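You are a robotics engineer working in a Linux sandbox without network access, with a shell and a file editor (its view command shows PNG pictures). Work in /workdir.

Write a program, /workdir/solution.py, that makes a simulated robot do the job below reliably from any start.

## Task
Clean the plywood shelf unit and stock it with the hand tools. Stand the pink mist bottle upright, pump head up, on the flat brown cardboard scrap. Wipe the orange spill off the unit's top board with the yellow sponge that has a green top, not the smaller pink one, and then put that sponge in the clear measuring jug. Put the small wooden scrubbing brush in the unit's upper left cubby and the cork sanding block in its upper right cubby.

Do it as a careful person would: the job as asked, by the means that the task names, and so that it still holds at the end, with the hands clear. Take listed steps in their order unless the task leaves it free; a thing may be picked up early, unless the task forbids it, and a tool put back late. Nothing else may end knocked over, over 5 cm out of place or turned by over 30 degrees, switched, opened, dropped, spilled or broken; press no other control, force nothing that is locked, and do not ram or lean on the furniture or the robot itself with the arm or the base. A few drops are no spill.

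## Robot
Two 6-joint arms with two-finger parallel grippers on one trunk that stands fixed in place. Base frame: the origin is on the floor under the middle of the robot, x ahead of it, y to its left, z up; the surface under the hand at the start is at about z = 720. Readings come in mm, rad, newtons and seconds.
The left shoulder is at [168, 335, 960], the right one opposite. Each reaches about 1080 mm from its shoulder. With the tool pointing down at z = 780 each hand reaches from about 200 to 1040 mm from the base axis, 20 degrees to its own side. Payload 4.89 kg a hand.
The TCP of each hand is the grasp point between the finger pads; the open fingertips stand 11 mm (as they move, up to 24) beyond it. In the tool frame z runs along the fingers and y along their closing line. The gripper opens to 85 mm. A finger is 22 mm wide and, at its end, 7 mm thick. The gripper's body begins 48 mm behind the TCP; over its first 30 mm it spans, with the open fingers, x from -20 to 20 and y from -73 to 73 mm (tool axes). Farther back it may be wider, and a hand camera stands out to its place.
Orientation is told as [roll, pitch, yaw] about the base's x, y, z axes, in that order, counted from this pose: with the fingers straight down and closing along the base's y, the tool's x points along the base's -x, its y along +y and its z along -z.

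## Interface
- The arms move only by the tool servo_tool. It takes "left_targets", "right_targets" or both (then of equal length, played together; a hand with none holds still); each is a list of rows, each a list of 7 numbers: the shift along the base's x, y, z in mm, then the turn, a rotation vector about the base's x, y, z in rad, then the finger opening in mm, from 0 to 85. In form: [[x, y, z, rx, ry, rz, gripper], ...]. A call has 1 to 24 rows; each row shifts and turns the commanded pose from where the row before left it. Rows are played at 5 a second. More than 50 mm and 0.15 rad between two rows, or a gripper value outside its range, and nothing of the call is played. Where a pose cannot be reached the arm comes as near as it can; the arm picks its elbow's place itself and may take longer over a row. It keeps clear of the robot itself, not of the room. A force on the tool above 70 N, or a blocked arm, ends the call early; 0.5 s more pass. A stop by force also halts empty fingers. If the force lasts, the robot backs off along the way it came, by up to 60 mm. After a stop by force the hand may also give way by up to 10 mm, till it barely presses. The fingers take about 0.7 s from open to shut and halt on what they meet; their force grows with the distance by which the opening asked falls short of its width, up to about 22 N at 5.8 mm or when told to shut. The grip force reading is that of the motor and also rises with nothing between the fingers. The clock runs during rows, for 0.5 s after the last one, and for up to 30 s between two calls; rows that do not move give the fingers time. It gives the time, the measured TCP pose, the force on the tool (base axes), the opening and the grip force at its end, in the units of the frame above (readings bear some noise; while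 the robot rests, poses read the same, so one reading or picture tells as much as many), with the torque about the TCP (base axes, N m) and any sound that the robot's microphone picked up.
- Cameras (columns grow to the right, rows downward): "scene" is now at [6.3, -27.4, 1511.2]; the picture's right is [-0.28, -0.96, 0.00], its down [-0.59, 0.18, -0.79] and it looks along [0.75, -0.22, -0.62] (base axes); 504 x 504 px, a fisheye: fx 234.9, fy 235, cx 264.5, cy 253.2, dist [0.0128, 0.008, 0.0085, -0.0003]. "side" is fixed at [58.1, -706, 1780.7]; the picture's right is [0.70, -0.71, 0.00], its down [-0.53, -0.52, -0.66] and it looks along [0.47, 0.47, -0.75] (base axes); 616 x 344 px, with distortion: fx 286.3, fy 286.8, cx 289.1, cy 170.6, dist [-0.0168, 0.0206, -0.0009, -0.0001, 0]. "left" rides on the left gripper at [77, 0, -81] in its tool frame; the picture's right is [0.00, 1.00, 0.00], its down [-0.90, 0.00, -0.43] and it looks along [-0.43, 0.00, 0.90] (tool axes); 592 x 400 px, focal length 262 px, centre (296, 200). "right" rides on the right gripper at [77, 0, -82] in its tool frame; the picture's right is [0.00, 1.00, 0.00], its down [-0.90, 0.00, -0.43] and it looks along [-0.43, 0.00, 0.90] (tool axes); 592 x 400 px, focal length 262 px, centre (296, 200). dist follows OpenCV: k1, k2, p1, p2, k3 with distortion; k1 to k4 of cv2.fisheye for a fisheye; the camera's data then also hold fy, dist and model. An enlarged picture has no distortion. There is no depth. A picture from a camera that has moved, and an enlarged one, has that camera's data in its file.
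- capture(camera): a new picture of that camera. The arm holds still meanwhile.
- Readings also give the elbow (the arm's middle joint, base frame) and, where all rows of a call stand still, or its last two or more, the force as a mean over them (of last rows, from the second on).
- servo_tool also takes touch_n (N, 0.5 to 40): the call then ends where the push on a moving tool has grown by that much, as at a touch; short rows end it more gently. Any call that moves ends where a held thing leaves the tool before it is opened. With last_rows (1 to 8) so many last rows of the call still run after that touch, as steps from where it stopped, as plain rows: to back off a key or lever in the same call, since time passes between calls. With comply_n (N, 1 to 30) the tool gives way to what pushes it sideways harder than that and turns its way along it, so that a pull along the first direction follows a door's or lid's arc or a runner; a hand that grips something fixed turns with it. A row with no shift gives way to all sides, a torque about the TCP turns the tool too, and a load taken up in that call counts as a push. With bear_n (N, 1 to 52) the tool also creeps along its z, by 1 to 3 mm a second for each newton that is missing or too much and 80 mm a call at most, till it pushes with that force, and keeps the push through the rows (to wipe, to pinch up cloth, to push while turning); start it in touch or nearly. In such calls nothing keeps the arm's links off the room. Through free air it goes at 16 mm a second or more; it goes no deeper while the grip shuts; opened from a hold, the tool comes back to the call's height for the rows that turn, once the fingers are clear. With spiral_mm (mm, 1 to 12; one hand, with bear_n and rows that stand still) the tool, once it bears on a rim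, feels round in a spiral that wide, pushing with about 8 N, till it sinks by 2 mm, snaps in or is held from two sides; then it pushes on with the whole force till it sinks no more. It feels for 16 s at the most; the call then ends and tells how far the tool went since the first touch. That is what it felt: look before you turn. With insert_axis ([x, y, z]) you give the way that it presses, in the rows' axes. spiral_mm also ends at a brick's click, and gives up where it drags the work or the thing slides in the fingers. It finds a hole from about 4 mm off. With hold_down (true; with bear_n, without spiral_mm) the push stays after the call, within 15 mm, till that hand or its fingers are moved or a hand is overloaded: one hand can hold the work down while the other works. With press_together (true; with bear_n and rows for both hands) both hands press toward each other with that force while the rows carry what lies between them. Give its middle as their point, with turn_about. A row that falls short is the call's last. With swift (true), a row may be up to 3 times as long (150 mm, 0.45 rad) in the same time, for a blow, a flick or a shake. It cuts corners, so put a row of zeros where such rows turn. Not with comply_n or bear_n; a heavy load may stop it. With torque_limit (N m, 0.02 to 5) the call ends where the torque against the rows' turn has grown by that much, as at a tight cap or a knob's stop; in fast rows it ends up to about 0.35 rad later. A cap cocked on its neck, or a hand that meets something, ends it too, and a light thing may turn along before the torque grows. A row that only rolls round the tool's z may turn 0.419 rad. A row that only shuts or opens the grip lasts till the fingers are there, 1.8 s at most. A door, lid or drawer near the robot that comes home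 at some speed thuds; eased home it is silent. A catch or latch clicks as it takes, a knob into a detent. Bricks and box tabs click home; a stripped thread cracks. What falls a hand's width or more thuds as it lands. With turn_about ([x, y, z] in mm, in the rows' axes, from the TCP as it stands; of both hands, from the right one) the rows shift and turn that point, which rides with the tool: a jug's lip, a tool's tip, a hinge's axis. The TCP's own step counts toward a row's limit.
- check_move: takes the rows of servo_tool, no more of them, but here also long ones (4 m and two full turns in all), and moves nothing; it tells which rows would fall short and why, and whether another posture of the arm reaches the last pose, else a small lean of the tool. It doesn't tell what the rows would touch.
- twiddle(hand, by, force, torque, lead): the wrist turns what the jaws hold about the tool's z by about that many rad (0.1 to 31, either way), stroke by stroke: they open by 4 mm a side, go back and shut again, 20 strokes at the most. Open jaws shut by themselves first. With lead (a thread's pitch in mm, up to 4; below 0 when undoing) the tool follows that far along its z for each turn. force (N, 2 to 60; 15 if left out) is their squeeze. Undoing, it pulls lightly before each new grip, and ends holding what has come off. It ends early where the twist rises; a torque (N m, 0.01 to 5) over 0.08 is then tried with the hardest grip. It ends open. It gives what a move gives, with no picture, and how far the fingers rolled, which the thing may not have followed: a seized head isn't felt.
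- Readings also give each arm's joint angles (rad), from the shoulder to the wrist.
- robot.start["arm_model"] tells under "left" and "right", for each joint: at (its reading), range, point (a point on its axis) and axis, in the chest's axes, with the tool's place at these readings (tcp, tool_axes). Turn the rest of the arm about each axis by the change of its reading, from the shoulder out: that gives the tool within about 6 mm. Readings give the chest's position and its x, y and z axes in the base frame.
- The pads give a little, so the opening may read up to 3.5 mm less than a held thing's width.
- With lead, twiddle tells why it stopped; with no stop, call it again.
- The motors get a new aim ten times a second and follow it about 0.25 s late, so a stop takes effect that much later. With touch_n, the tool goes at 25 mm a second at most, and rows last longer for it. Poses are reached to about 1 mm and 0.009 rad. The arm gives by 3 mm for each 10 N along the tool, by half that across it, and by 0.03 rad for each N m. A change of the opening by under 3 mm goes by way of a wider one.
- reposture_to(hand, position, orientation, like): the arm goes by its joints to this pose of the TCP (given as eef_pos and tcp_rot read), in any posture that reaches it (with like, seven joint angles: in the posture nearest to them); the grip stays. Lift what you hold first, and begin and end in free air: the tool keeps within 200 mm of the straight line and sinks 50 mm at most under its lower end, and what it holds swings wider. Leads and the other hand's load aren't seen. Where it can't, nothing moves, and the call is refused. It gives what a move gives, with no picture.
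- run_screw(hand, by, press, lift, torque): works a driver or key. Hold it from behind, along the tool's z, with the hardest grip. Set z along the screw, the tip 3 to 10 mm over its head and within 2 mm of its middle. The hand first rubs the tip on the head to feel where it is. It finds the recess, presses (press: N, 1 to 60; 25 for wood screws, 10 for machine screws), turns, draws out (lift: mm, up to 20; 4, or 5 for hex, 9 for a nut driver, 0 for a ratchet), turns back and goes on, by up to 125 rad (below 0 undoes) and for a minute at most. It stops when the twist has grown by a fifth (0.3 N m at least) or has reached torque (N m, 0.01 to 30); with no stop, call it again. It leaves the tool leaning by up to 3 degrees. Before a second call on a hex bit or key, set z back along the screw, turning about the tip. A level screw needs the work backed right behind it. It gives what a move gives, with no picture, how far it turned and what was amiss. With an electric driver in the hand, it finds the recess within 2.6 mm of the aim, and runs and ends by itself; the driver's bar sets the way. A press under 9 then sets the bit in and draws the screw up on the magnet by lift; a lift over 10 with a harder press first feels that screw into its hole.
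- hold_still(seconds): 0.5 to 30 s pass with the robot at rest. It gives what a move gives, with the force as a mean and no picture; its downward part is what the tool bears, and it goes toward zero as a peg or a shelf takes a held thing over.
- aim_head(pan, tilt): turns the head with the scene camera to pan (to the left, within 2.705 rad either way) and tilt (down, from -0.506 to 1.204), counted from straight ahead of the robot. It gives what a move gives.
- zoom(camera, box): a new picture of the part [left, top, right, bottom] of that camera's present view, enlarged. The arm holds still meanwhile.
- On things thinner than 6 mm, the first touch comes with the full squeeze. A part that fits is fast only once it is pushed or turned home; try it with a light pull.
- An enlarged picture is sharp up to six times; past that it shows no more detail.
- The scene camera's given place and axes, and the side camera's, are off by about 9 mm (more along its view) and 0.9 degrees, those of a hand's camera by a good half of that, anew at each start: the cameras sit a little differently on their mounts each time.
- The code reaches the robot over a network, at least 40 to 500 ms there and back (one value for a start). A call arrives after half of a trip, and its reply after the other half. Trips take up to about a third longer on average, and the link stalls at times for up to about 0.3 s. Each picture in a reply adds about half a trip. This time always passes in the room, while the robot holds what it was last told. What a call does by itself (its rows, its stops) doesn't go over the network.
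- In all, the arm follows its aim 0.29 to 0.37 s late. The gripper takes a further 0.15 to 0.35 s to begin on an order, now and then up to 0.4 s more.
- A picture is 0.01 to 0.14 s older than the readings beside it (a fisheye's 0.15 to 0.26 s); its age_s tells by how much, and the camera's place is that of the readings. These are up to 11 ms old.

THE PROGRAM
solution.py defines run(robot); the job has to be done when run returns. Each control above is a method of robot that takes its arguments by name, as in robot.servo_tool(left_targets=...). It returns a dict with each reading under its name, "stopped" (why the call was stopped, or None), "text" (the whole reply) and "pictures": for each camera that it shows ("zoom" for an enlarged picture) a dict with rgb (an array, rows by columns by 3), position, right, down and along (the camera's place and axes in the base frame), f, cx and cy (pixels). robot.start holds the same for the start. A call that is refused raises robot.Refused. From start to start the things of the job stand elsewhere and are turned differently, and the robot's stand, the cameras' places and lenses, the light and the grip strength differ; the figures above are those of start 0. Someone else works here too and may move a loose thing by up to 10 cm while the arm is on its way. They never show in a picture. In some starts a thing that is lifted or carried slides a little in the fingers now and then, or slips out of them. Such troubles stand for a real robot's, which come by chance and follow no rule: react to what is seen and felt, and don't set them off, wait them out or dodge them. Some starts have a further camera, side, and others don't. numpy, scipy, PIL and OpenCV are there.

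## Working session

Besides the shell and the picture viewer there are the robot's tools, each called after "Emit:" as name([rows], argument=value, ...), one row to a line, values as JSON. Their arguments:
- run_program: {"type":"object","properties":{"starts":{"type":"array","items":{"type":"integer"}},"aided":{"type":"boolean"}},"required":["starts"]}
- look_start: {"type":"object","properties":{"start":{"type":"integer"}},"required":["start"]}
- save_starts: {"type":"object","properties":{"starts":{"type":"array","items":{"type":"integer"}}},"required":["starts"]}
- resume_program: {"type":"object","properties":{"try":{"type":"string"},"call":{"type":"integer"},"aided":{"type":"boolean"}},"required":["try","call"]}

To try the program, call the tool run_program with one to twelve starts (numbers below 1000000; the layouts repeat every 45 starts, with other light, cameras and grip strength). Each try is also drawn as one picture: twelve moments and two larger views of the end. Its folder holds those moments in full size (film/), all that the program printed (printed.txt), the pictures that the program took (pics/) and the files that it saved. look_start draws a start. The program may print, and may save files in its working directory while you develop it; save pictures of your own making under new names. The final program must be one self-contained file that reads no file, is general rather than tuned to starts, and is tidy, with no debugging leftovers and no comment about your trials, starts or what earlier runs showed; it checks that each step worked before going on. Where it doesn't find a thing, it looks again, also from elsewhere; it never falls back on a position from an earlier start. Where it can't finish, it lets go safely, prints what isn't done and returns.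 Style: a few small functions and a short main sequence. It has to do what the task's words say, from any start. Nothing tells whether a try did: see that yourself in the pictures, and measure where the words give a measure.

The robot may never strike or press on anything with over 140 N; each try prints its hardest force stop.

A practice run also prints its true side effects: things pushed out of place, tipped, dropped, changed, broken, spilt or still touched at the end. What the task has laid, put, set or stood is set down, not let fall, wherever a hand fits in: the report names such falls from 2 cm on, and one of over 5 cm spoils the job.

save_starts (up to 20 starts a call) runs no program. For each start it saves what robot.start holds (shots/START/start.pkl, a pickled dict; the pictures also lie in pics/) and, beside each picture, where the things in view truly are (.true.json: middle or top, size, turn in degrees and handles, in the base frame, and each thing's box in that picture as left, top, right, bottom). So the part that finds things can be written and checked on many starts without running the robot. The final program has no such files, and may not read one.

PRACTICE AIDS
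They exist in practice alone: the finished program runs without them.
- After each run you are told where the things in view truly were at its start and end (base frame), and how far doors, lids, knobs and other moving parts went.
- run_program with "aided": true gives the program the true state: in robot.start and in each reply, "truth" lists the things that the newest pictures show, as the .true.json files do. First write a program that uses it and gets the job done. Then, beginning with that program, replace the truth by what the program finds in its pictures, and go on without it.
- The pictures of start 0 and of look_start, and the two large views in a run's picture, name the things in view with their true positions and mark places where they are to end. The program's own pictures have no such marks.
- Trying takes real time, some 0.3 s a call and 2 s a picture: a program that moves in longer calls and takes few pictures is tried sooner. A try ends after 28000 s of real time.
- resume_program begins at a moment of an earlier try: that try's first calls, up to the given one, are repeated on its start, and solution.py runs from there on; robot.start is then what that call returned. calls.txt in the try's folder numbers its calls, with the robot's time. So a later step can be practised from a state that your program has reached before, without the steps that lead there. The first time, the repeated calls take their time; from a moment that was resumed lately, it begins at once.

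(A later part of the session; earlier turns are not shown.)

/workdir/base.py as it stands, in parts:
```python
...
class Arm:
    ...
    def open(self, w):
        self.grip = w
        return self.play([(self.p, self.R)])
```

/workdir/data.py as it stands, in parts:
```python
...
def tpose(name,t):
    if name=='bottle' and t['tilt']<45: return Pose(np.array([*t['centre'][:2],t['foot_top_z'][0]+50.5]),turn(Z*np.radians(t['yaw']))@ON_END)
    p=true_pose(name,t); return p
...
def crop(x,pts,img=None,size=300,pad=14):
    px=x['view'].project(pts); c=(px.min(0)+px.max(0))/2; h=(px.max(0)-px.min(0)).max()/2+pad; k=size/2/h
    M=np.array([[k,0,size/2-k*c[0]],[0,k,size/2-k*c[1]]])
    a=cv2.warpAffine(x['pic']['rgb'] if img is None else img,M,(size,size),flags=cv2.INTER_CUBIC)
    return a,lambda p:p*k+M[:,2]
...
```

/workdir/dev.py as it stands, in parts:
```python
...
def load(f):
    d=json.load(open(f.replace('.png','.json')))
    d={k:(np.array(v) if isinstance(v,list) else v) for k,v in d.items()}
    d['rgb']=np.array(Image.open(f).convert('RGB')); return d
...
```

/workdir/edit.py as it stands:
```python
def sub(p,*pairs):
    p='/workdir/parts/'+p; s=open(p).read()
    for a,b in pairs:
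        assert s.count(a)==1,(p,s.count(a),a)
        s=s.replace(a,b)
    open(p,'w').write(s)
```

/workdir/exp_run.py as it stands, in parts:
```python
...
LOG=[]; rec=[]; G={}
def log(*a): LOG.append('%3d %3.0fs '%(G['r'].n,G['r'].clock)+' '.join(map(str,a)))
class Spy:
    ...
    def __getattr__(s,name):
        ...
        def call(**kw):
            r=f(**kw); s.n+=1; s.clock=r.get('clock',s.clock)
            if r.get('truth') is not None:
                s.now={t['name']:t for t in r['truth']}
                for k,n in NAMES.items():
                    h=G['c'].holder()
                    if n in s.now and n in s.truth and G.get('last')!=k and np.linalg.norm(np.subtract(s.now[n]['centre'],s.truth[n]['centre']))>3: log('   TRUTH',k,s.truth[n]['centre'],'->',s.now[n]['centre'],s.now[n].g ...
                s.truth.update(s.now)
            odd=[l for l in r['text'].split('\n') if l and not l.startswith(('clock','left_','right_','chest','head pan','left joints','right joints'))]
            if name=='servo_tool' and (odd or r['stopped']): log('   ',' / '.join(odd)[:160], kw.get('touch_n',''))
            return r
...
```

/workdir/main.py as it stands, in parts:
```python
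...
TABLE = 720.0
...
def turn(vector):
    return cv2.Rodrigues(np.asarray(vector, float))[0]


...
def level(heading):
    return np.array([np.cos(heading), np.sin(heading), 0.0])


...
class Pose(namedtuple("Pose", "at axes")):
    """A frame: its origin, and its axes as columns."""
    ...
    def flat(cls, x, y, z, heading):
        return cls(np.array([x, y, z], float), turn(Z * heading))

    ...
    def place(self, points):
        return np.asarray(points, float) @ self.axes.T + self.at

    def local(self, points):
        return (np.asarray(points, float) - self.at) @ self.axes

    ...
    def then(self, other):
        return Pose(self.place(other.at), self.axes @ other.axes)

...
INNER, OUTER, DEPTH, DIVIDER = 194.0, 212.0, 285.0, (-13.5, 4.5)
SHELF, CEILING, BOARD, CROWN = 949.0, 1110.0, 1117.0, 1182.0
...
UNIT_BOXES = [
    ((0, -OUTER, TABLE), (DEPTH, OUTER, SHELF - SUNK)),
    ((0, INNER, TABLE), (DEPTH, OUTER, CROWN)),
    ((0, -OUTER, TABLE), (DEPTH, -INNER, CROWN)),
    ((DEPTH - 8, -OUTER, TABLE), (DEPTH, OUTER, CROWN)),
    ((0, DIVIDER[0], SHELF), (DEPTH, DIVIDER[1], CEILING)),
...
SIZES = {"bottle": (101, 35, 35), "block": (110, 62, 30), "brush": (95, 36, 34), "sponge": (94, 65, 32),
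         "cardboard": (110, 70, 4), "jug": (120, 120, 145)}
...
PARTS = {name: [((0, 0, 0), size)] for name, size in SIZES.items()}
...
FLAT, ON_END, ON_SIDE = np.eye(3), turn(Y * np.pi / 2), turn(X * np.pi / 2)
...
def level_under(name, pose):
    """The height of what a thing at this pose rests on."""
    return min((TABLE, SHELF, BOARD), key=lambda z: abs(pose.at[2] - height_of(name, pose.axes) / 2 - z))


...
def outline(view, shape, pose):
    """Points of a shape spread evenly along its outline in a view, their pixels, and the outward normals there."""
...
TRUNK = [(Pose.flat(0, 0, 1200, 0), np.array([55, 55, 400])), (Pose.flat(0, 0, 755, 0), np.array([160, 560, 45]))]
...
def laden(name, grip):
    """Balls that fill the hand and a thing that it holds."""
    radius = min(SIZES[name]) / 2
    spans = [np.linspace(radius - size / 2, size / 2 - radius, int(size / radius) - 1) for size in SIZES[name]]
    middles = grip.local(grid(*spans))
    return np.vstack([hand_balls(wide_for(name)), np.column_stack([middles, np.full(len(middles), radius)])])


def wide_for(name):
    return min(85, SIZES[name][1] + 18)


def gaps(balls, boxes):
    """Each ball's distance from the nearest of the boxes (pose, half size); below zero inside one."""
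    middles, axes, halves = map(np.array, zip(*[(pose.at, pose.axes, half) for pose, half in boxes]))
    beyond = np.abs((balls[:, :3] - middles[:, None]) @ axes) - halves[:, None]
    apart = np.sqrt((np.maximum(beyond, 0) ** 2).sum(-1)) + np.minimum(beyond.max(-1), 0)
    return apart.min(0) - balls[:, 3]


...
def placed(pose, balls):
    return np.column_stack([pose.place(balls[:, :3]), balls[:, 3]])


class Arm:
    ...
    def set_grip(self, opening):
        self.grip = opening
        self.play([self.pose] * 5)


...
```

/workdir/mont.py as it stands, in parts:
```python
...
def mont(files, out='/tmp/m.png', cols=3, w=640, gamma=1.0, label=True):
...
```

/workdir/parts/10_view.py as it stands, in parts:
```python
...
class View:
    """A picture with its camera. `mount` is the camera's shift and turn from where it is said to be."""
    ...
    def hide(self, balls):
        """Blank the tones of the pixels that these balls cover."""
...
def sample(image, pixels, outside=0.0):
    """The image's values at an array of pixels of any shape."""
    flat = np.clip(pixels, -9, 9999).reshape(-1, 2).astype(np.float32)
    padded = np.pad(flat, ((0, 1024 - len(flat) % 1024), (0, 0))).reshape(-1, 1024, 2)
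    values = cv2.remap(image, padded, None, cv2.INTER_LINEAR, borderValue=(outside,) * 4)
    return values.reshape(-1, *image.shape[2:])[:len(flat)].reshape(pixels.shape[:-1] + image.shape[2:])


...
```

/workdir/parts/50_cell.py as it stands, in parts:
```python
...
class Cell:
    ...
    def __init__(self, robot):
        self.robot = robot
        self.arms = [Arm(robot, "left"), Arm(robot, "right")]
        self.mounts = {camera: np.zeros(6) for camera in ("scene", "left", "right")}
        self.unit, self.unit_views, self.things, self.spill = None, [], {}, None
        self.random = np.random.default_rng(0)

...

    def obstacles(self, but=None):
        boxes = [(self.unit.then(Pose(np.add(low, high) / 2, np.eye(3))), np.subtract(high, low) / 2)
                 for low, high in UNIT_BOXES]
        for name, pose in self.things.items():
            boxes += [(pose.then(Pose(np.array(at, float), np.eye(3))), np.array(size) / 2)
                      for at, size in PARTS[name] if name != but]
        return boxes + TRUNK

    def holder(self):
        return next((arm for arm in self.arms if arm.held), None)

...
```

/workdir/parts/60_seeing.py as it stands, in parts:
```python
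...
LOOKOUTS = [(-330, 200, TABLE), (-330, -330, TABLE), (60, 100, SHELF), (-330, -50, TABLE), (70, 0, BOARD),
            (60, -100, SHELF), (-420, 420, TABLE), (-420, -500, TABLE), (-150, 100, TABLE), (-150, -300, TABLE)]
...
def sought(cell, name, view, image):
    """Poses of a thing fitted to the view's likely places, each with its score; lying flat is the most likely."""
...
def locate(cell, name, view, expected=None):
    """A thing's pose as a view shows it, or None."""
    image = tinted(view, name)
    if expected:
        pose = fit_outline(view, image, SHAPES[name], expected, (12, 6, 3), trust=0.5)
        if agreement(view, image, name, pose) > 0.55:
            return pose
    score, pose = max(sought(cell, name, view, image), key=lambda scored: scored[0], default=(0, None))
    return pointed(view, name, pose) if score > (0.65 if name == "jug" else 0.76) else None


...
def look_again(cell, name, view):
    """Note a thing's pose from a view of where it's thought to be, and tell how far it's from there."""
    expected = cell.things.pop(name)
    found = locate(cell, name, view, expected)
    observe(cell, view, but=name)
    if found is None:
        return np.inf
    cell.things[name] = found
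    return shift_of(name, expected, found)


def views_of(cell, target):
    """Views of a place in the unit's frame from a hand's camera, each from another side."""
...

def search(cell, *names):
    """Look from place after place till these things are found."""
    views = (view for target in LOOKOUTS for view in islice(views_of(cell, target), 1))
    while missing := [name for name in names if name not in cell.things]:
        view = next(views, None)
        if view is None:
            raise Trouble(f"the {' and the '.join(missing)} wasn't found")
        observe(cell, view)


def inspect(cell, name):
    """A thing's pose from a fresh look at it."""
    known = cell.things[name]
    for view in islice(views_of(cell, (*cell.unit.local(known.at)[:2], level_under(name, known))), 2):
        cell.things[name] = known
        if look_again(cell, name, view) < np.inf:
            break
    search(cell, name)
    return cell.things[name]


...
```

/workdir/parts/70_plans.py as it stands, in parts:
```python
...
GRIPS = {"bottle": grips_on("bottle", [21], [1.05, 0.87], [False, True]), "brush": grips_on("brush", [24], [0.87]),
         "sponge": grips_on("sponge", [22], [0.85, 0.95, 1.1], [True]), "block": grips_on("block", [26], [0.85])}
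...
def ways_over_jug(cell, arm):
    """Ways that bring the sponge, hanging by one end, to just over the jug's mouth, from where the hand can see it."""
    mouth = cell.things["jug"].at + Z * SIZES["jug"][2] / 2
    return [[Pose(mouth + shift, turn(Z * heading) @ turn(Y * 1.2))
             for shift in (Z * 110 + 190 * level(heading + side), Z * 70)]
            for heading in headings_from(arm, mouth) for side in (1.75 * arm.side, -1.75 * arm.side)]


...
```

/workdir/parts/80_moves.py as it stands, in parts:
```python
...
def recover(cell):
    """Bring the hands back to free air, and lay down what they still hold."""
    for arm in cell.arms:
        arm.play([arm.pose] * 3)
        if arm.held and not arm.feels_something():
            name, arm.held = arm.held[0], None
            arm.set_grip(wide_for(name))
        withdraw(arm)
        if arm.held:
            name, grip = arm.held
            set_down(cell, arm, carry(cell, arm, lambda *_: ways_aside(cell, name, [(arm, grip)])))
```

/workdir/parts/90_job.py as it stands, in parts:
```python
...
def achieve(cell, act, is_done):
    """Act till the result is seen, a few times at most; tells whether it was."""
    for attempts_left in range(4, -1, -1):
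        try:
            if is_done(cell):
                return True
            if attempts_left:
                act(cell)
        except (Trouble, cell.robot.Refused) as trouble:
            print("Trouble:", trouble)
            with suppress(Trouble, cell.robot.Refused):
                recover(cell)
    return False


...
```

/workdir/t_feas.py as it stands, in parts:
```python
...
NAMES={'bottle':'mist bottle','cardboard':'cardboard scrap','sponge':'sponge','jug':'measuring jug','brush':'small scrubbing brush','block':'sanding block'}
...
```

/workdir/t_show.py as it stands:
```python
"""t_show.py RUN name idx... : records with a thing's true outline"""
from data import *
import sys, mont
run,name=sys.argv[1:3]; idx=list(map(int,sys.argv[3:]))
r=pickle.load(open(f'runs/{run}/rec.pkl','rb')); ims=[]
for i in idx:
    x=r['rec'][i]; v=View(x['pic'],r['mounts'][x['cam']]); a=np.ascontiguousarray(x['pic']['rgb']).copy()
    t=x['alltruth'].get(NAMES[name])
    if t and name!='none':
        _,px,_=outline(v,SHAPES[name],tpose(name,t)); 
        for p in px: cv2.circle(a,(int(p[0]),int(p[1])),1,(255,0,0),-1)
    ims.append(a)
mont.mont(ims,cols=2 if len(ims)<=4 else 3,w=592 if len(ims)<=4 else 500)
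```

View /tmp/m1.png

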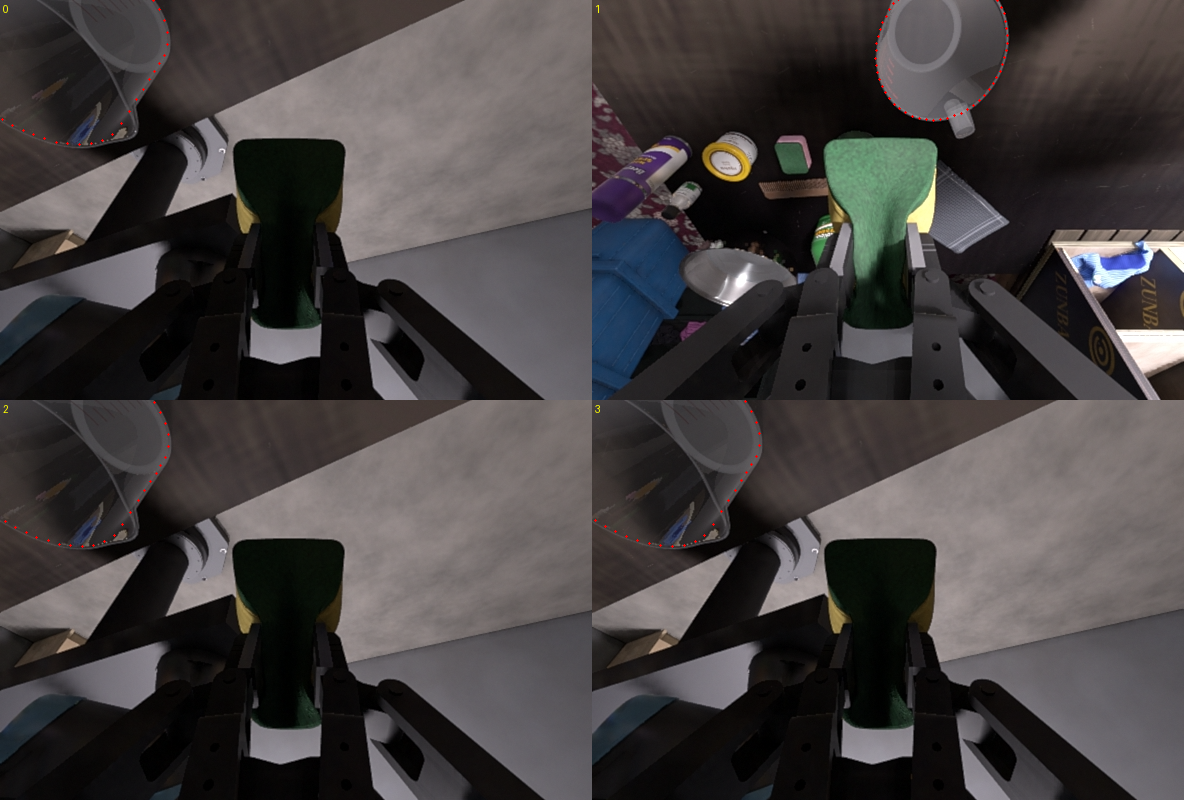

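View /tmp/m.png

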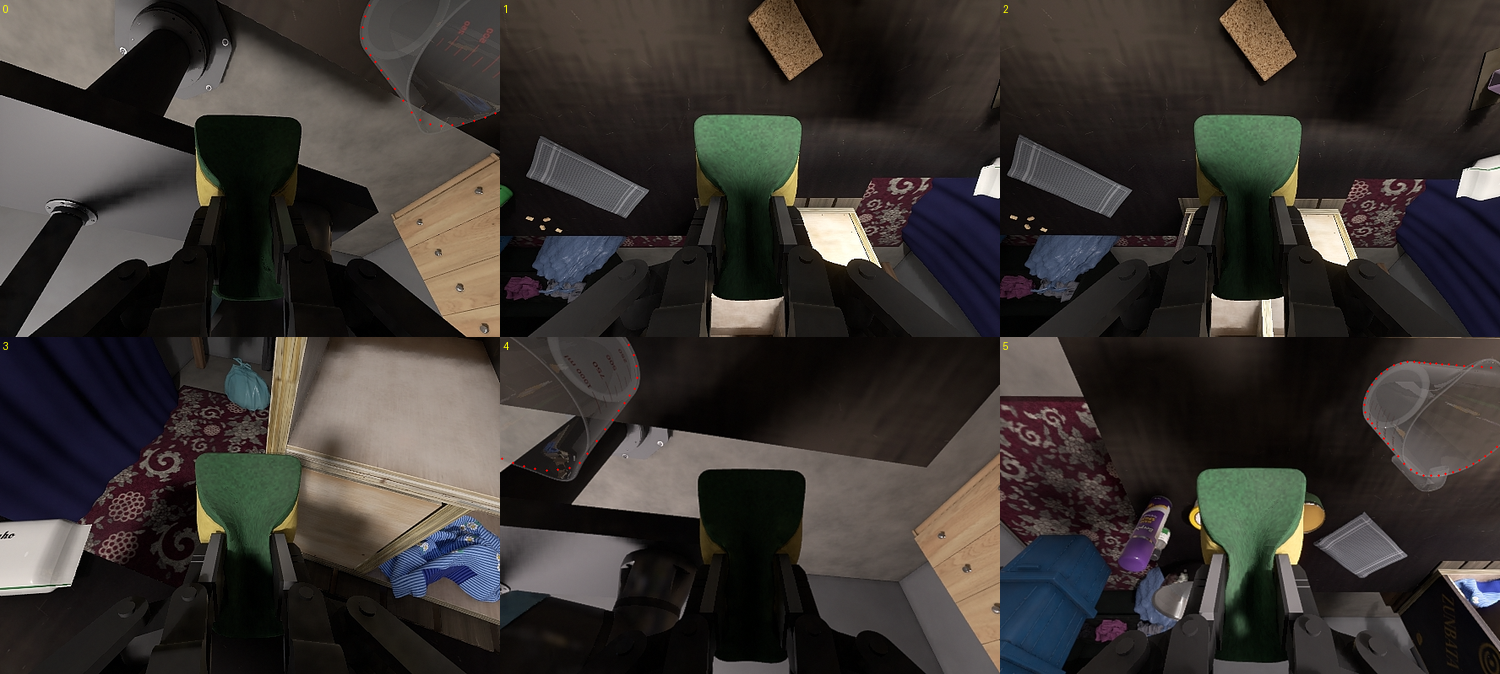

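```bash
cd /workdir; cat > /tmp/t1.py <<'EOF'
import sys; sys.path.insert(0,'/workdir')
from data import *
r=pickle.load(open('runs/020_start45/rec.pkl','rb')); x=r['rec'][18]
pic=dict(x['pic'])
for gi in (0,2):
  grip=GRIPS['sponge'][gi]
  for up in (110,150,190):
    for ahead in (0,30,60,90):
        row=[]
        for side in (0,60,100,140,180):
            jug=Pose.flat(0,0,TABLE+72.5,0)
            tool=Pose(np.array([ahead,side,TABLE+145+up]),turn(Y*1.2)).then(grip)
            pic.update(position=tool.place(CAMERA),right=tool.axes@[0,1,0],down=tool.axes@[-.9,0,-.43],along=tool.axes@[-.43,0,.9])
            v=View(pic,np.zeros(6)); v.hide(placed(tool,laden('sponge',grip)))
            _,px,n=outline(v,SHAPES['jug'],jug)
            s=np.isfinite(sample(v.tones,px+8*n,np.nan)[:,0]).mean()
            row.append('%.2f'%s)
        print(gi,up,ahead,*row)
EOF
OMP_NUM_THREADS=1 python -W ignore /tmp/t1.py; cat runs/020_start45/printed.txt | tail -5; sed -n 388,394p runs/020_start45/calls.txt | cut -c1-300; ls runs/020_start45/pics | sed -n 1,5p; ls runs/020_start45/pics | wc -l
```

```text
0 110 0 0.75 0.85 0.93 1.00 0.77
0 110 30 0.68 0.78 0.88 1.00 0.88
0 110 60 0.65 0.72 0.80 1.00 1.00
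0 110 90 0.42 0.65 0.67 0.82 1.00
0 150 0 0.70 0.78 0.88 0.87 0.78
0 150 30 0.70 0.80 0.90 1.00 1.00
0 150 60 0.62 0.75 0.83 1.00 1.00
0 150 90 0.52 0.68 0.77 0.87 1.00
0 190 0 0.87 0.83 0.82 0.78 0.75
0 190 30 0.75 0.85 0.93 1.00 1.00
0 190 60 0.67 0.77 0.87 1.00 1.00
0 190 90 0.58 0.72 0.82 0.90 1.00
2 110 0 0.68 0.77 0.87 1.00 0.88
2 110 30 0.65 0.72 0.75 0.95 1.00
2 110 60 0.45 0.53 0.60 0.78 0.93
2 110 90 0.17 0.42 0.48 0.60 0.83
2 150 0 0.68 0.80 0.90 1.00 1.00
2 150 30 0.60 0.72 0.82 1.00 1.00
2 150 60 0.47 0.65 0.67 0.78 1.00
2 150 90 0.25 0.52 0.55 0.62 0.88
2 190 0 0.72 0.80 0.90 1.00 1.00
2 190 30 0.62 0.75 0.83 1.00 1.00
2 190 60 0.52 0.67 0.77 0.87 1.00
2 190 90 0.35 0.60 0.67 0.72 0.97
902 Trouble: no hand has room to take the brush
904 Trouble: no hand has room to take the brush
906 Trouble: no hand has room to take the brush
908 Trouble: no hand has room to take the brush
919 Not done: the sponge is in the jug; the brush is in the left cubby
388 992.0 s servo_tool
389 992.3 s capture
390 998.5 s servo_tool
391 1001.0 s servo_tool
392 1004.4 s servo_tool
393 1005.9 s servo_tool
394 1007.4 s servo_tool
000_left.json
000_left.png
000_right.json
000_right.png
000_scene.json
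370
```

```bash
cd /workdir; cat > t_crop.py <<'EOF'
"""t_crop.py RUN name idx... : crops around a thing's true place"""
from data import *
import sys, mont
run,name=sys.argv[1:3]; idx=list(map(int,sys.argv[3:]))
r=pickle.load(open(f'runs/{run}/rec.pkl','rb')); ims=[]
for i in idx:
    x=r['rec'][i]; x['view']=View(x['pic'],r['mounts'][x['cam']])
    t=x['alltruth'].get(NAMES[name]); p=tpose(name,t)
    a,f=crop(x,p.place(SHAPES[name]),pad=25); ims.append(a)
print(t)
mont.mont(ims,cols=min(5,len(ims)),w=300)
EOF
OMP_NUM_THREADS=1 python -W ignore t_crop.py 020_start45 brush 4 72 73 74 75 76 77 78 80 81
```

```text
{'name': 'small scrubbing brush', 'centre': [916.0, 89.0, 967.0], 'size': [95.0, 36.0, 34.0], 'yaw': 0.0, 'tilt': 90, 'foot_top_z': [949.0, 985.0]}
```

View /tmp/m.png

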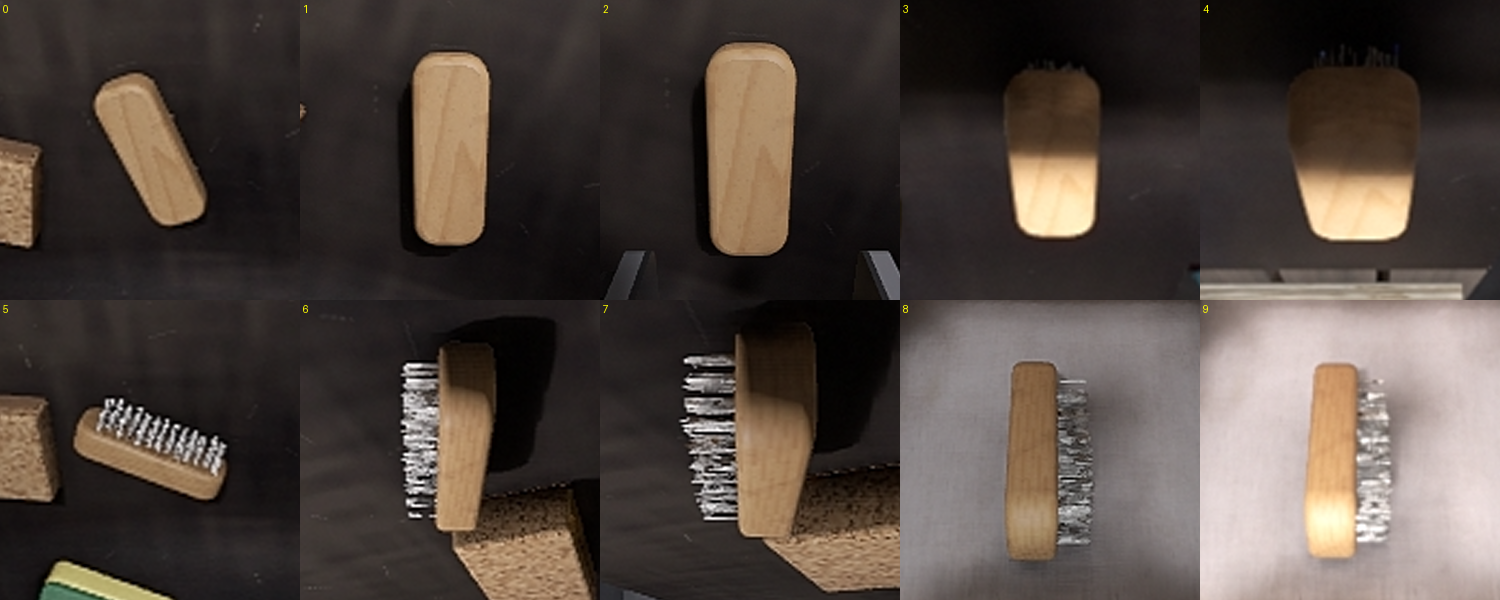

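```bash
cd /workdir; cat edit.py build.sh; python - <<'EOF'
from edit import sub
sub('70_plans.py',
("""             for shift in (Z * 110 + 190 * level(heading + side), Z * 70)]
            for heading in headings_from(arm, mouth) for side in (1.75 * arm.side, -1.75 * arm.side)]""",
"""             for shift in (Z * 150 + 150 * level(heading + side), Z * 70)]
            for heading in np.add(headings_from(arm, mouth), np.pi) for side in (1.33 * arm.side, -1.33 * arm.side)]"""))
sub('50_cell.py',
("""        self.unit, self.unit_views, self.things, self.spill = None, [], {}, None
""","""        self.unit, self.unit_views, self.things, self.last_places, self.spill = None, [], {}, {}, None
"""),
("""    def holder(self):""",'''    def lose(self, name, pose):
        """Forget where a thing is, but for the place under its last pose."""
        self.things.pop(name, None)
        x, y, z = self.unit.local(pose.at)
        self.last_places[name] = x, y, TABLE if x < 0 or abs(y) > OUTER else SHELF if z < CEILING else BOARD

    def holder(self):'''))
sub('60_seeing.py',
("""    expected = cell.things.pop(name)
""","""    expected = cell.things[name]
    cell.lose(name, expected)
"""),
('''def search(cell, *names):
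    """Look from place after place till these things are found."""
    views = (view for target in LOOKOUTS for view in islice(views_of(cell, target), 1))
''','''def search(cell, *names):
    """Look from place after place till these things are found; first where they were last."""
    lost = [cell.last_places[name] for name in names if name in cell.last_places and name not in cell.things]
    views = (view for target in lost + LOOKOUTS for view in islice(views_of(cell, target), 1 + (target in lost)))
'''),
("""    known = cell.things[name]
    for view in islice(views_of(cell, (*cell.unit.local(known.at)[:2], level_under(name, known))), 2):
""","""    known = cell.things[name]
    for view in islice(views_of(cell, (*cell.unit.local(known.at)[:2], level_under(name, known))), 2):
"""),
("""    score, pose = max(sought(cell, name, view, image), key=lambda scored: scored[0], default=(0, None))
""","""    others = cell.boxes_of(set(GRIPS) - {name})
    score, pose = max(((score, pose) for score, pose in sought(cell, name, view, image)
                       if name not in GRIPS or gaps(np.array([[*pose.at, 5]]), others + TRUNK) > 0),
                      key=lambda scored: scored[0], default=(0, None))
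"""))
sub('50_cell.py',
("""    def obstacles(self, but=None):
        boxes = [(self.unit.then(Pose(np.add(low, high) / 2, np.eye(3))), np.subtract(high, low) / 2)
                 for low, high in UNIT_BOXES]
        for name, pose in self.things.items():
            boxes += [(pose.then(Pose(np.array(at, float), np.eye(3))), np.array(size) / 2)
                      for at, size in PARTS[name] if name != but]
        return boxes + TRUNK
""","""    def boxes_of(self, names):
        return [(pose.then(Pose(np.array(at, float), FLAT)), np.array(size) / 2)
                for name, pose in self.things.items() if name in names for at, size in PARTS[name]]

    def obstacles(self, but=None):
        unit = [(self.unit.then(Pose(np.add(low, high) / 2, FLAT)), np.subtract(high, low) / 2) for low, high in UNIT_BOXES]
        return unit + self.boxes_of(set(SIZES) - {but}) + TRUNK
"""))
sub('80_moves.py',
("""            name, arm.held = arm.held[0], None
            arm.set_grip(wide_for(name))""","""            name, arm.held = arm.held[0], None
            cell.lose(name, arm.pose)
            arm.set_grip(wide_for(name))"""))
sub('90_job.py',("for attempts_left in range(4, -1, -1):","for attempts_left in range(4, -1, -1):"))
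EOF
python - <<'EOF'
import re
s=open('/workdir/exp_run.py').read()
s=s.replace("            r=f(**kw); s.n+=1;","            if s.n>LIMIT: raise RuntimeError('call limit')\n            r=f(**kw); s.n+=1;").replace("LOG=[];","LIMIT=330; LOG=[];")
s=s.replace("if name=='servo_tool' and (odd or r['stopped']): log(","if name=='servo_tool' and (odd or r['stopped']) and kw.get('touch_n') not in (4,7): log(")
open('/workdir/exp_run.py','w').write(s)
EOF
./build.sh; cp exp_run.py solution.py; OMP_NUM_THREADS=1 timeout 550 python -W ignore fake.py 0 2 4 6 8 11 13 15
```

```text
def sub(p,*pairs):
    p='/workdir/parts/'+p; s=open(p).read()
    for a,b in pairs:
        assert s.count(a)==1,(p,s.count(a),a)
        s=s.replace(a,b)
    open(p,'w').write(s)
#!/bin/bash
cd /workdir; python3 - <<'P'
import glob
open('main.py','w').write('\n\n'.join(open(f).read().rstrip()+'\n' for f in sorted(glob.glob('parts/*.py'))))
P
0 17s bot:l69 bot:l60 spo:r49o bru:l0 bru:r50 up12 blo:r49 up12
2 10s bot:l69 bot:l60 spo:r54o bru:r50 up12 blo:r49 up12
4 8s bot:r69 bot:r60 spo:r49o bru:r50 up12 blo:r49 up12
6 16s bot:l69 bot:l60 spo:l0 spo:r49o bru:l50 up12 blo:r0 blo:l49 up12
8 10s bot:l69 bot:l60 spo:r49o bru:l50 up12 blo:r49 up12
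11 17s bot:l69 bot:l60 spo:l17 spo:l49o bru:l0 bru:l50 up12 blo:l49 up12
13 8s bot:l69 bot:l60 spo:l49o bru:l50 up12 blo:l49 up12
15 13s bot:l69 bot:l60 spo:l0 spo:l49o bru:l0 bru:l50 up12 blo:l49 up12
```

Emit:
run_program(starts=[47,49,51,53], aided=true)

```text
start 47: the program ran to its end; ended at 716 s after 331 calls; force stops 0; side effects: sponge was laid on the spill, not wiped over it; picture: runs/021_start47/film.png
truly, at the start (base frame, mm): mist bottle middle [969.0, 131.0, 966.0], turned -91.0 degrees; cardboard scrap middle [725.0, 279.0, 722.0], turned 157.0 degrees; sponge middle [563.0, -127.0, 736.0]; measuring jug middle [534.0, -506.0, 792.0], turned -106.0 degrees; small scrubbing brush middle [620.0, 92.0, 737.0], turned -112.0 degrees; upper left cubby top [1040.0, 87.0, 949.0], turned -90.0 degrees; sanding block middle [415.0, -26.0, 735.0], turned 163.0 degrees; upper right cubby top [1040.0, -116.0, 949.0], turned -90.0 degrees
truly, at the end (base frame, mm): mist bottle middle [712.0, -15.0, 774.0], turned -33.0 degrees; cardboard scrap middle [725.0, 279.0, 722.0], turned 157.0 degrees; sponge middle [563.0, -127.0, 736.0]; measuring jug middle [534.0, -506.0, 792.0], turned -106.0 degrees; small scrubbing brush middle [620.0, 92.0, 737.0], turned -112.0 degrees; upper left cubby top [1040.0, 87.0, 949.0], turned -90.0 degrees; sanding block middle [415.0, -26.0, 735.0], turned 163.0 degrees; upper right cubby top [1040.0, -116.0, 949.0], turned -90.0 degrees; pump head middle [712.0, -15.0, 788.0], turned -33.0 degrees; mist button middle [712.0, -15.0, 856.0], slid to -0.0 (shut 0.0, open 5.0); striped rag middle [967.0, -77.0, 755.0], its own corners [[893.0, -34.0, 731.0], [959.0, -175.0, 739.0], [967.0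, -74.0, 739.0], [920.0, 11.0, 739.0]], 27% lying open; polishing cloth middle [805.0, -489.0, 721.0], its own corners [[667.0, -530.0, 721.0], [670.0, -532.0, 723.0], [832.0, -353.0, 723.0], [830.0, -352.0, 721.0]], 52% lying open
truly, parts that move: mist button slides from 0 (shut) to 5 (open) mm: -0 at the start, -0 to -0 on the way, -0 at the end; plywood drawer slides from 0 (shut) to 190 (open) mm: 0 at the start, 0 to 0 on the way, 0 at the end
95 Trouble: the cardboard wasn't seen to stay in one place
148 Trouble: the bottle wasn't found
195 Trouble: the cardboard wasn't seen to stay in one place
258 Trouble: the cardboard wasn't seen to stay in one place
309 Trouble: the bottle wasn't found

  File "/workdir/main.py", line 1211, in wipe_spill
    arm = fetch(cell, "sponge", ways_over_spill, ways_over_jug)
  File "/workdir/main.py", line 1152, in fetch
    if grasp(cell, name, *plan):
       ~~~~~^^^^^^^^^^^^^^^^^^^
  File "solution.py", line 28, in g
    r=f(*a,**k); t=fmt(r,*a,**k)
  File "/workdir/main.py", line 1066, in grasp
    arm.set_grip(SOFT.get(name, 0))
    ~~~~~~~~~~~~^^^^^^^^^^^^^^^^^^^
  File "/workdir/main.py", line 567, in set_grip
    self.play([self.pose] * 5)
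    ~~~~~~~~~^^^^^^^^^^^^^^^^^
  File "/workdir/main.py", line 527, in play
    reply = self.note(self.robot.servo_tool(**self.rows(poses[:24]), **options))
                      ~~~~~~~~~~~~~~~~~~~~~^^^^^^^^^^^^^^^^^^^^^^^^^^^^^^^^^^^^
  File "solution.py", line 13, in call
    if s.n>LIMIT: raise RuntimeError('call limit')
                  ^^^^^^^^^^^^^^^^^^^^^^^^^^^^^^^^
RuntimeError: call limit

start 49: the program ran to its end; ended at 454 s after 179 calls; force stops 0; side effects: none; picture: runs/021_start49/film.png
truly, at the start (base frame, mm): mist bottle middle [919.0, -734.0, 966.0], turned -136.0 degrees; cardboard scrap middle [675.0, -432.0, 722.0], turned 148.0 degrees; sponge middle [269.0, -745.0, 736.0]; measuring jug middle [57.0, -820.0, 792.0], turned -119.0 degrees; small scrubbing brush middle [566.0, -538.0, 737.0], turned -174.0 degrees; upper left cubby top [938.0, -815.0, 949.0], turned -135.0 degrees; sanding block middle [380.0, -461.0, 735.0], turned -142.0 degrees; upper right cubby top [795.0, -959.0, 949.0], turned -135.0 degrees
truly, at the end (base frame, mm): mist bottle middle [676.0, -432.0, 778.0], turned 89.0 degrees; cardboard scrap middle [675.0, -432.0, 722.0], turned 148.0 degrees; sponge middle [65.0, -804.0, 771.0]; measuring jug middle [57.0, -820.0, 792.0], turned -119.0 degrees; small scrubbing brush middle [884.0, -759.0, 966.0], turned -45.0 degrees; upper left cubby top [938.0, -815.0, 949.0], turned -135.0 degrees; sanding block middle [745.0, -910.0, 964.0], turned -44.0 degrees; upper right cubby top [795.0, -959.0, 949.0], turned -135.0 degrees
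truly, parts that move: mist button slides from 0 (shut) to 5 (open) mm: -0 at the start, -0 to -0 on the way, -0 at the end; plywood drawer slides from 0 (shut) to 190 (open) mm: 0 at the start, 0 to 0 on the way, 0 at the end; spray cleaner trigger turns from 0 (shut) to 20 (open) degrees: -0 at the start, -0 to -0 on the way, -0 at the end
179 The job is done.

start 51: the program ran to its end; ended at 802 s after 292 calls; force stops 0; side effects: none; picture: runs/021_start51/film.png
truly, at the start (base frame, mm): mist bottle middle [919.0, 181.0, 966.0], turned -91.0 degrees; cardboard scrap middle [484.0, 461.0, 722.0], turned -89.0 degrees; sponge middle [383.0, -179.0, 736.0]; measuring jug middle [560.0, -135.0, 792.0], turned -87.0 degrees; small scrubbing brush middle [456.0, 108.0, 737.0], turned 54.0 degrees; upper left cubby top [990.0, 137.0, 949.0], turned -90.0 degrees; sanding block middle [337.0, 17.0, 735.0], turned -13.0 degrees; upper right cubby top [990.0, -66.0, 949.0], turned -90.0 degrees
truly, at the end (base frame, mm): mist bottle middle [486.0, 462.0, 778.0], turned 126.0 degrees; cardboard scrap middle [484.0, 461.0, 722.0], turned -89.0 degrees; sponge middle [553.0, -120.0, 771.0]; measuring jug middle [560.0, -135.0, 792.0], turned -87.0 degrees; small scrubbing brush middle [913.0, 138.0, 966.0], turned 1.0 degrees; upper left cubby top [990.0, 137.0, 949.0], turned -90.0 degrees; sanding block middle [920.0, -65.0, 964.0], turned 1.0 degrees; upper right cubby top [990.0, -66.0, 949.0], turned -90.0 degrees
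truly, parts that move: mist button slides from 0 (shut) to 5 (open) mm: -0 at the start, -0 to -0 on the way, -0 at the end; plywood drawer slides from 0 (shut) to 190 (open) mm: 0 at the start, 0 to 0 on the way, 0 at the end; spray cleaner trigger turns from 0 (shut) to 20 (open) degrees: -0 at the start, -0 to -0 on the way, -0 at the end
151 Trouble: the fingers didn't close on the brush as planned
292 The job is done.

start 53: the program ran to its end; ended at 507 s after 196 calls; force stops 0; side effects: none; picture: runs/021_start53/film.png
truly, at the start (base frame, mm): mist bottle middle [919.0, 131.0, 966.0], turned -91.0 degrees; cardboard scrap middle [466.0, 412.0, 722.0], turned -146.0 degrees; sponge middle [505.0, -237.0, 736.0]; measuring jug middle [450.0, -456.0, 792.0], turned -49.0 degrees; small scrubbing brush middle [487.0, 59.0, 737.0], turned -136.0 degrees; upper left cubby top [990.0, 87.0, 949.0], turned -90.0 degrees; sanding block middle [428.0, -64.0, 735.0], turned -109.0 degrees; upper right cubby top [990.0, -116.0, 949.0], turned -90.0 degrees
truly, at the end (base frame, mm): mist bottle middle [469.0, 413.0, 778.0], turned 119.0 degrees; cardboard scrap middle [466.0, 412.0, 722.0], turned -146.0 degrees; sponge middle [442.0, -443.0, 771.0]; measuring jug middle [450.0, -456.0, 792.0], turned -49.0 degrees; small scrubbing brush middle [916.0, 88.0, 966.0], turned 0.0 degrees; upper left cubby top [990.0, 87.0, 949.0], turned -90.0 degrees; sanding block middle [919.0, -115.0, 964.0], turned 0.0 degrees; upper right cubby top [990.0, -116.0, 949.0], turned -90.0 degrees
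truly, parts that move: mist button slides from 0 (shut) to 5 (open) mm: -0 at the start, -0 to -0 on the way, -0 at the end; plywood drawer slides from 0 (shut) to 190 (open) mm: 0 at the start, 0 to 0 on the way, 0 at the end; spray cleaner trigger turns from 0 (shut) to 20 (open) degrees: -0 at the start, -0 to -0 on the way, -0 at the end
196 The job is done.
```

```bash
cd /workdir; head -40 runs/021_start47/log.txt | cut -c1-150; echo; grep -n -v -E "shift[0-3] s(0.[89]|1.0)" runs/021_start51/log.txt | cut -c1-150; grep -h -E "jug|TRUTH" runs/021_start{49,53}/log.txt | cut -c1-150
```

```text
 30  53s locate #4 block new s0.99 err[1, 1, 0] 0deg tilt0
 30  53s locate #4 brush new s1.00 err[0, 0, 0] 0deg tilt0
 30  53s locate #4 sponge new s0.96 err[1, 0, 0] -2deg tilt
 30  53s locate #4 cardboard new s1.00 err[1, 0, 0] 0deg tilt0
 35  62s locate #5 jug new s0.81 err[-1, 1, 0] 5deg tilt0
 41  74s locate #6 bottle new s0.85 err[2, 0, 0] 0deg tilt90
 46  84s locate #7 bottle shift2 s0.86 err[3, 0, 0] 0deg tilt90
 48  89s locate #8 bottle shift0 s0.72 err[3, 0, 0] 0deg tilt90
 50  96s grasp bottle left lean69 -> True 35mm 40N
 57 111s locate #9 bottle shift2 s0.92 err[2, 0, 1] 0deg tilt90
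 62 120s locate #10 bottle shift1 s0.89 err[3, 0, 1] 0deg tilt90
 64 125s locate #11 bottle shift1 s0.81 err[3, 0, 1] 0deg tilt90
 66 132s grasp bottle left lean60 -> True 35mm 40N
 71 144s locate #12 cardboard  s0.26 none
 75 154s locate #13 block shift295 s0.93 err[197, 103, 40] 0deg tilt0
 75 154s locate #13 cardboard new s0.91 err[1, 0, 0] 0deg tilt0
 79 163s locate #14 cardboard  s0.25 none
 83 173s locate #15 cardboard new s1.00 err[1, -1, 0] 0deg tilt0
 87 182s locate #16 cardboard  s0.12 none
 91 192s locate #17 cardboard new s0.81 err[1, 0, 0] 0deg tilt0
 95 201s locate #18 cardboard  s0.10 none
 95 201s PRINT Trouble: the cardboard wasn't seen to stay in one place
100 221s     stopped in row 8 (left hand): the force on the tool changed by as much as was asked; the commanded pose now lies on the row's line, as fa
114 244s locate #22 cardboard new s0.97 err[2, 0, 0] 0deg tilt0
139 294s locate #29 block shift295 s1.00 err[2, 1, 0] 0deg tilt0
148 304s PRINT Trouble: the bottle wasn't found
153 321s touch_down after 18mm 35mm
160 331s locate #33 bottle shift2 s0.71 err[1, 0, 0] 0deg tilt0
162 336s locate #34 bottle shift1 s0.59 err[1, -1, 0] 0deg tilt0
164 343s grasp bottle left lean60 -> True 37mm 39N
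168 353s locate #35 cardboard  s0.43 none
172 362s locate #36 block shift295 s0.95 err[197, 103, 40] 0deg tilt0
172 362s locate #36 cardboard new s1.00 err[1, -1, 0] 0deg tilt0
176 372s locate #37 cardboard  s0.21 none
180 382s locate #38 cardboard new s1.00 err[1, 0, 0] 0deg tilt0
184 391s locate #39 cardboard  s0.11 none
191 404s locate #41 cardboard new s0.98 err[2, 0, 0] 0deg tilt0
195 412s locate #42 cardboard  s0.29 none
195 412s PRINT Trouble: the cardboard wasn't seen to stay in one place
201 436s touch_down after 19mm 37mm

1: 30  58s locate #4 block new s0.91 err[1, 1, 0] 0deg tilt0
2: 30  58s locate #4 brush new s1.00 err[1, 0, 0] 0deg tilt0
3: 30  58s locate #4 cardboard new s0.98 err[1, 1, 0] 0deg tilt0
4: 30  58s locate #4 jug new s0.81 err[0, 3, 0] 81deg tilt0
5: 35  68s locate #5 sponge new s0.99 err[0, 0, 0] 0deg tilt
6: 41  82s locate #6 bottle new s0.86 err[1, 0, 0] 0deg tilt90
8: 48  98s locate #8 bottle shift1 s0.68 err[4, 0, 0] 0deg tilt90
9: 50 106s grasp bottle left lean69 -> True 35mm 23N
13: 66 146s grasp bottle left lean60 -> True 37mm 22N
15: 73 173s touch_down after 20mm 37mm
17: 79 186s achieve stand_bottle True
18: 83 196s spill_in #14 (231, [51.0, -24.0], [99.0, 30.0])
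21: 91 220s grasp sponge left lean0 -> True 29mm 15N
22: 97 245s touch_down after 11mm 29mm
25:110 283s grasp sponge right lean49o -> True 28mm 14N
26:117 309s touch_down after 7mm 27mm
27:128 355s spill_in #19 clean
28:128 355s achieve wipe_spill True
29:132 365s locate #20 jug shift3 s0.61 err[-1, 0, 0] 81deg tilt0
30:140 391s green_in_jug #21 True
31:140 391s achieve put_sponge_in_jug True
33:146 403s locate #22 cardboard shift509 s0.77 err[-189, -472, 0] 38deg tilt0
35:149 415s    TRUTH brush [456.0, 108.0, 737.0] -> [523.0, 173.0, 737.0] 0
36:150 418s    TRUTH brush [523.0, 173.0, 737.0] -> [516.0, 180.0, 738.0] 1
37:151 421s    TRUTH brush [516.0, 180.0, 738.0] -> [517.0, 177.0, 737.0] 0
38:151 421s PRINT Trouble: the fingers didn't close on the brush as planned
39:157 433s locate #24 brush new s1.00 err[1, 1, 0] 0deg tilt0
42:165 455s grasp brush left lean50 -> True 36mm 22N
43:170 476s touch_down after 12mm 36mm
45:176 490s achieve brush True
48:188 524s grasp block right lean0 -> True 62mm 23N
49:194 548s touch_down after 18mm 62mm
52:206 581s grasp block left lean49 -> True 62mm 23N
53:212 608s touch_down after 12mm 62mm
55:220 628s achieve block True
57:229 651s locate #34 bottle shift1 s0.71 err[0, 0, -4] 0deg tilt0
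58:231 660s grasp bottle left lean60 -> True 39mm 21N
59:237 678s locate #35 cardboard  s0.02 none
60:257 715s locate #41 cardboard new s0.99 err[1, 0, 0] 0deg tilt0
62:263 738s touch_down after 24mm 38mm
64:269 752s achieve stand_bottle True
65:269 752s achieve wipe_spill True
66:274 760s green_in_jug #44 True
67:274 760s achieve put_sponge_in_jug True
69:280 773s achieve brush True
71:287 791s achieve block True
72:292 802s PRINT The job is done.
 32  58s locate #5 jug new s0.97 err[2, 1, 0] -3deg tilt0
108 256s locate #19 jug shift3 s0.88 err[-1, 0, 0] -3deg tilt0
116 280s green_in_jug #20 True
116 280s achieve put_sponge_in_jug True
165 419s green_in_jug #28 True
165 419s achieve put_sponge_in_jug True
 35  66s locate #5 jug new s0.97 err[2, 0, 0] -3deg tilt0
114 287s locate #18 jug shift2 s0.89 err[1, -2, 0] -2deg tilt0
122 312s green_in_jug #19 True
122 312s achieve put_sponge_in_jug True
178 466s green_in_jug #27 True
178 466s achieve put_sponge_in_jug True
```

```bash
cd /workdir; OMP_NUM_THREADS=1 python -W ignore t_show.py 021_start47 cardboard 12 13 14 16 20 21; cp /tmp/m.png /tmp/m1.png;  OMP_NUM_THREADS=1 python -W ignore t_show.py 021_start51 cardboard 20 21 22 23 35 44; sed -n 30,38p runs/021_start51/log.txt | cut -c1-200; sed -n 143,153p runs/021_start51/calls.txt; grep -n "^100 " runs/021_start47/log.txt
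```

```text
140 391s green_in_jug #21 True
140 391s achieve put_sponge_in_jug True
146 403s locate #22 brush shift2 s0.99 err[0, -1, 0] 0deg tilt0
146 403s locate #22 cardboard shift509 s0.77 err[-189, -472, 0] 38deg tilt0
148 410s locate #23 brush shift0 s0.91 err[0, -1, 0] 0deg tilt0
149 415s    TRUTH brush [456.0, 108.0, 737.0] -> [523.0, 173.0, 737.0] 0
150 418s    TRUTH brush [523.0, 173.0, 737.0] -> [516.0, 180.0, 738.0] 1
151 421s    TRUTH brush [516.0, 180.0, 738.0] -> [517.0, 177.0, 737.0] 0
151 421s PRINT Trouble: the fingers didn't close on the brush as planned
143 395.6 s check_move
144 400.9 s servo_tool
145 403.3 s servo_tool
146 403.6 s capture
147 409.5 s servo_tool
148 409.8 s capture
149 415.0 s servo_tool
150 417.5 s servo_tool
151 421.1 s servo_tool
152 422.6 s servo_tool
153 425.6 s servo_tool
23:100 221s     stopped in row 8 (left hand): the force on the tool changed by as much as was asked; the commanded pose now lies on the row's line, as far along as the tool got 10
```

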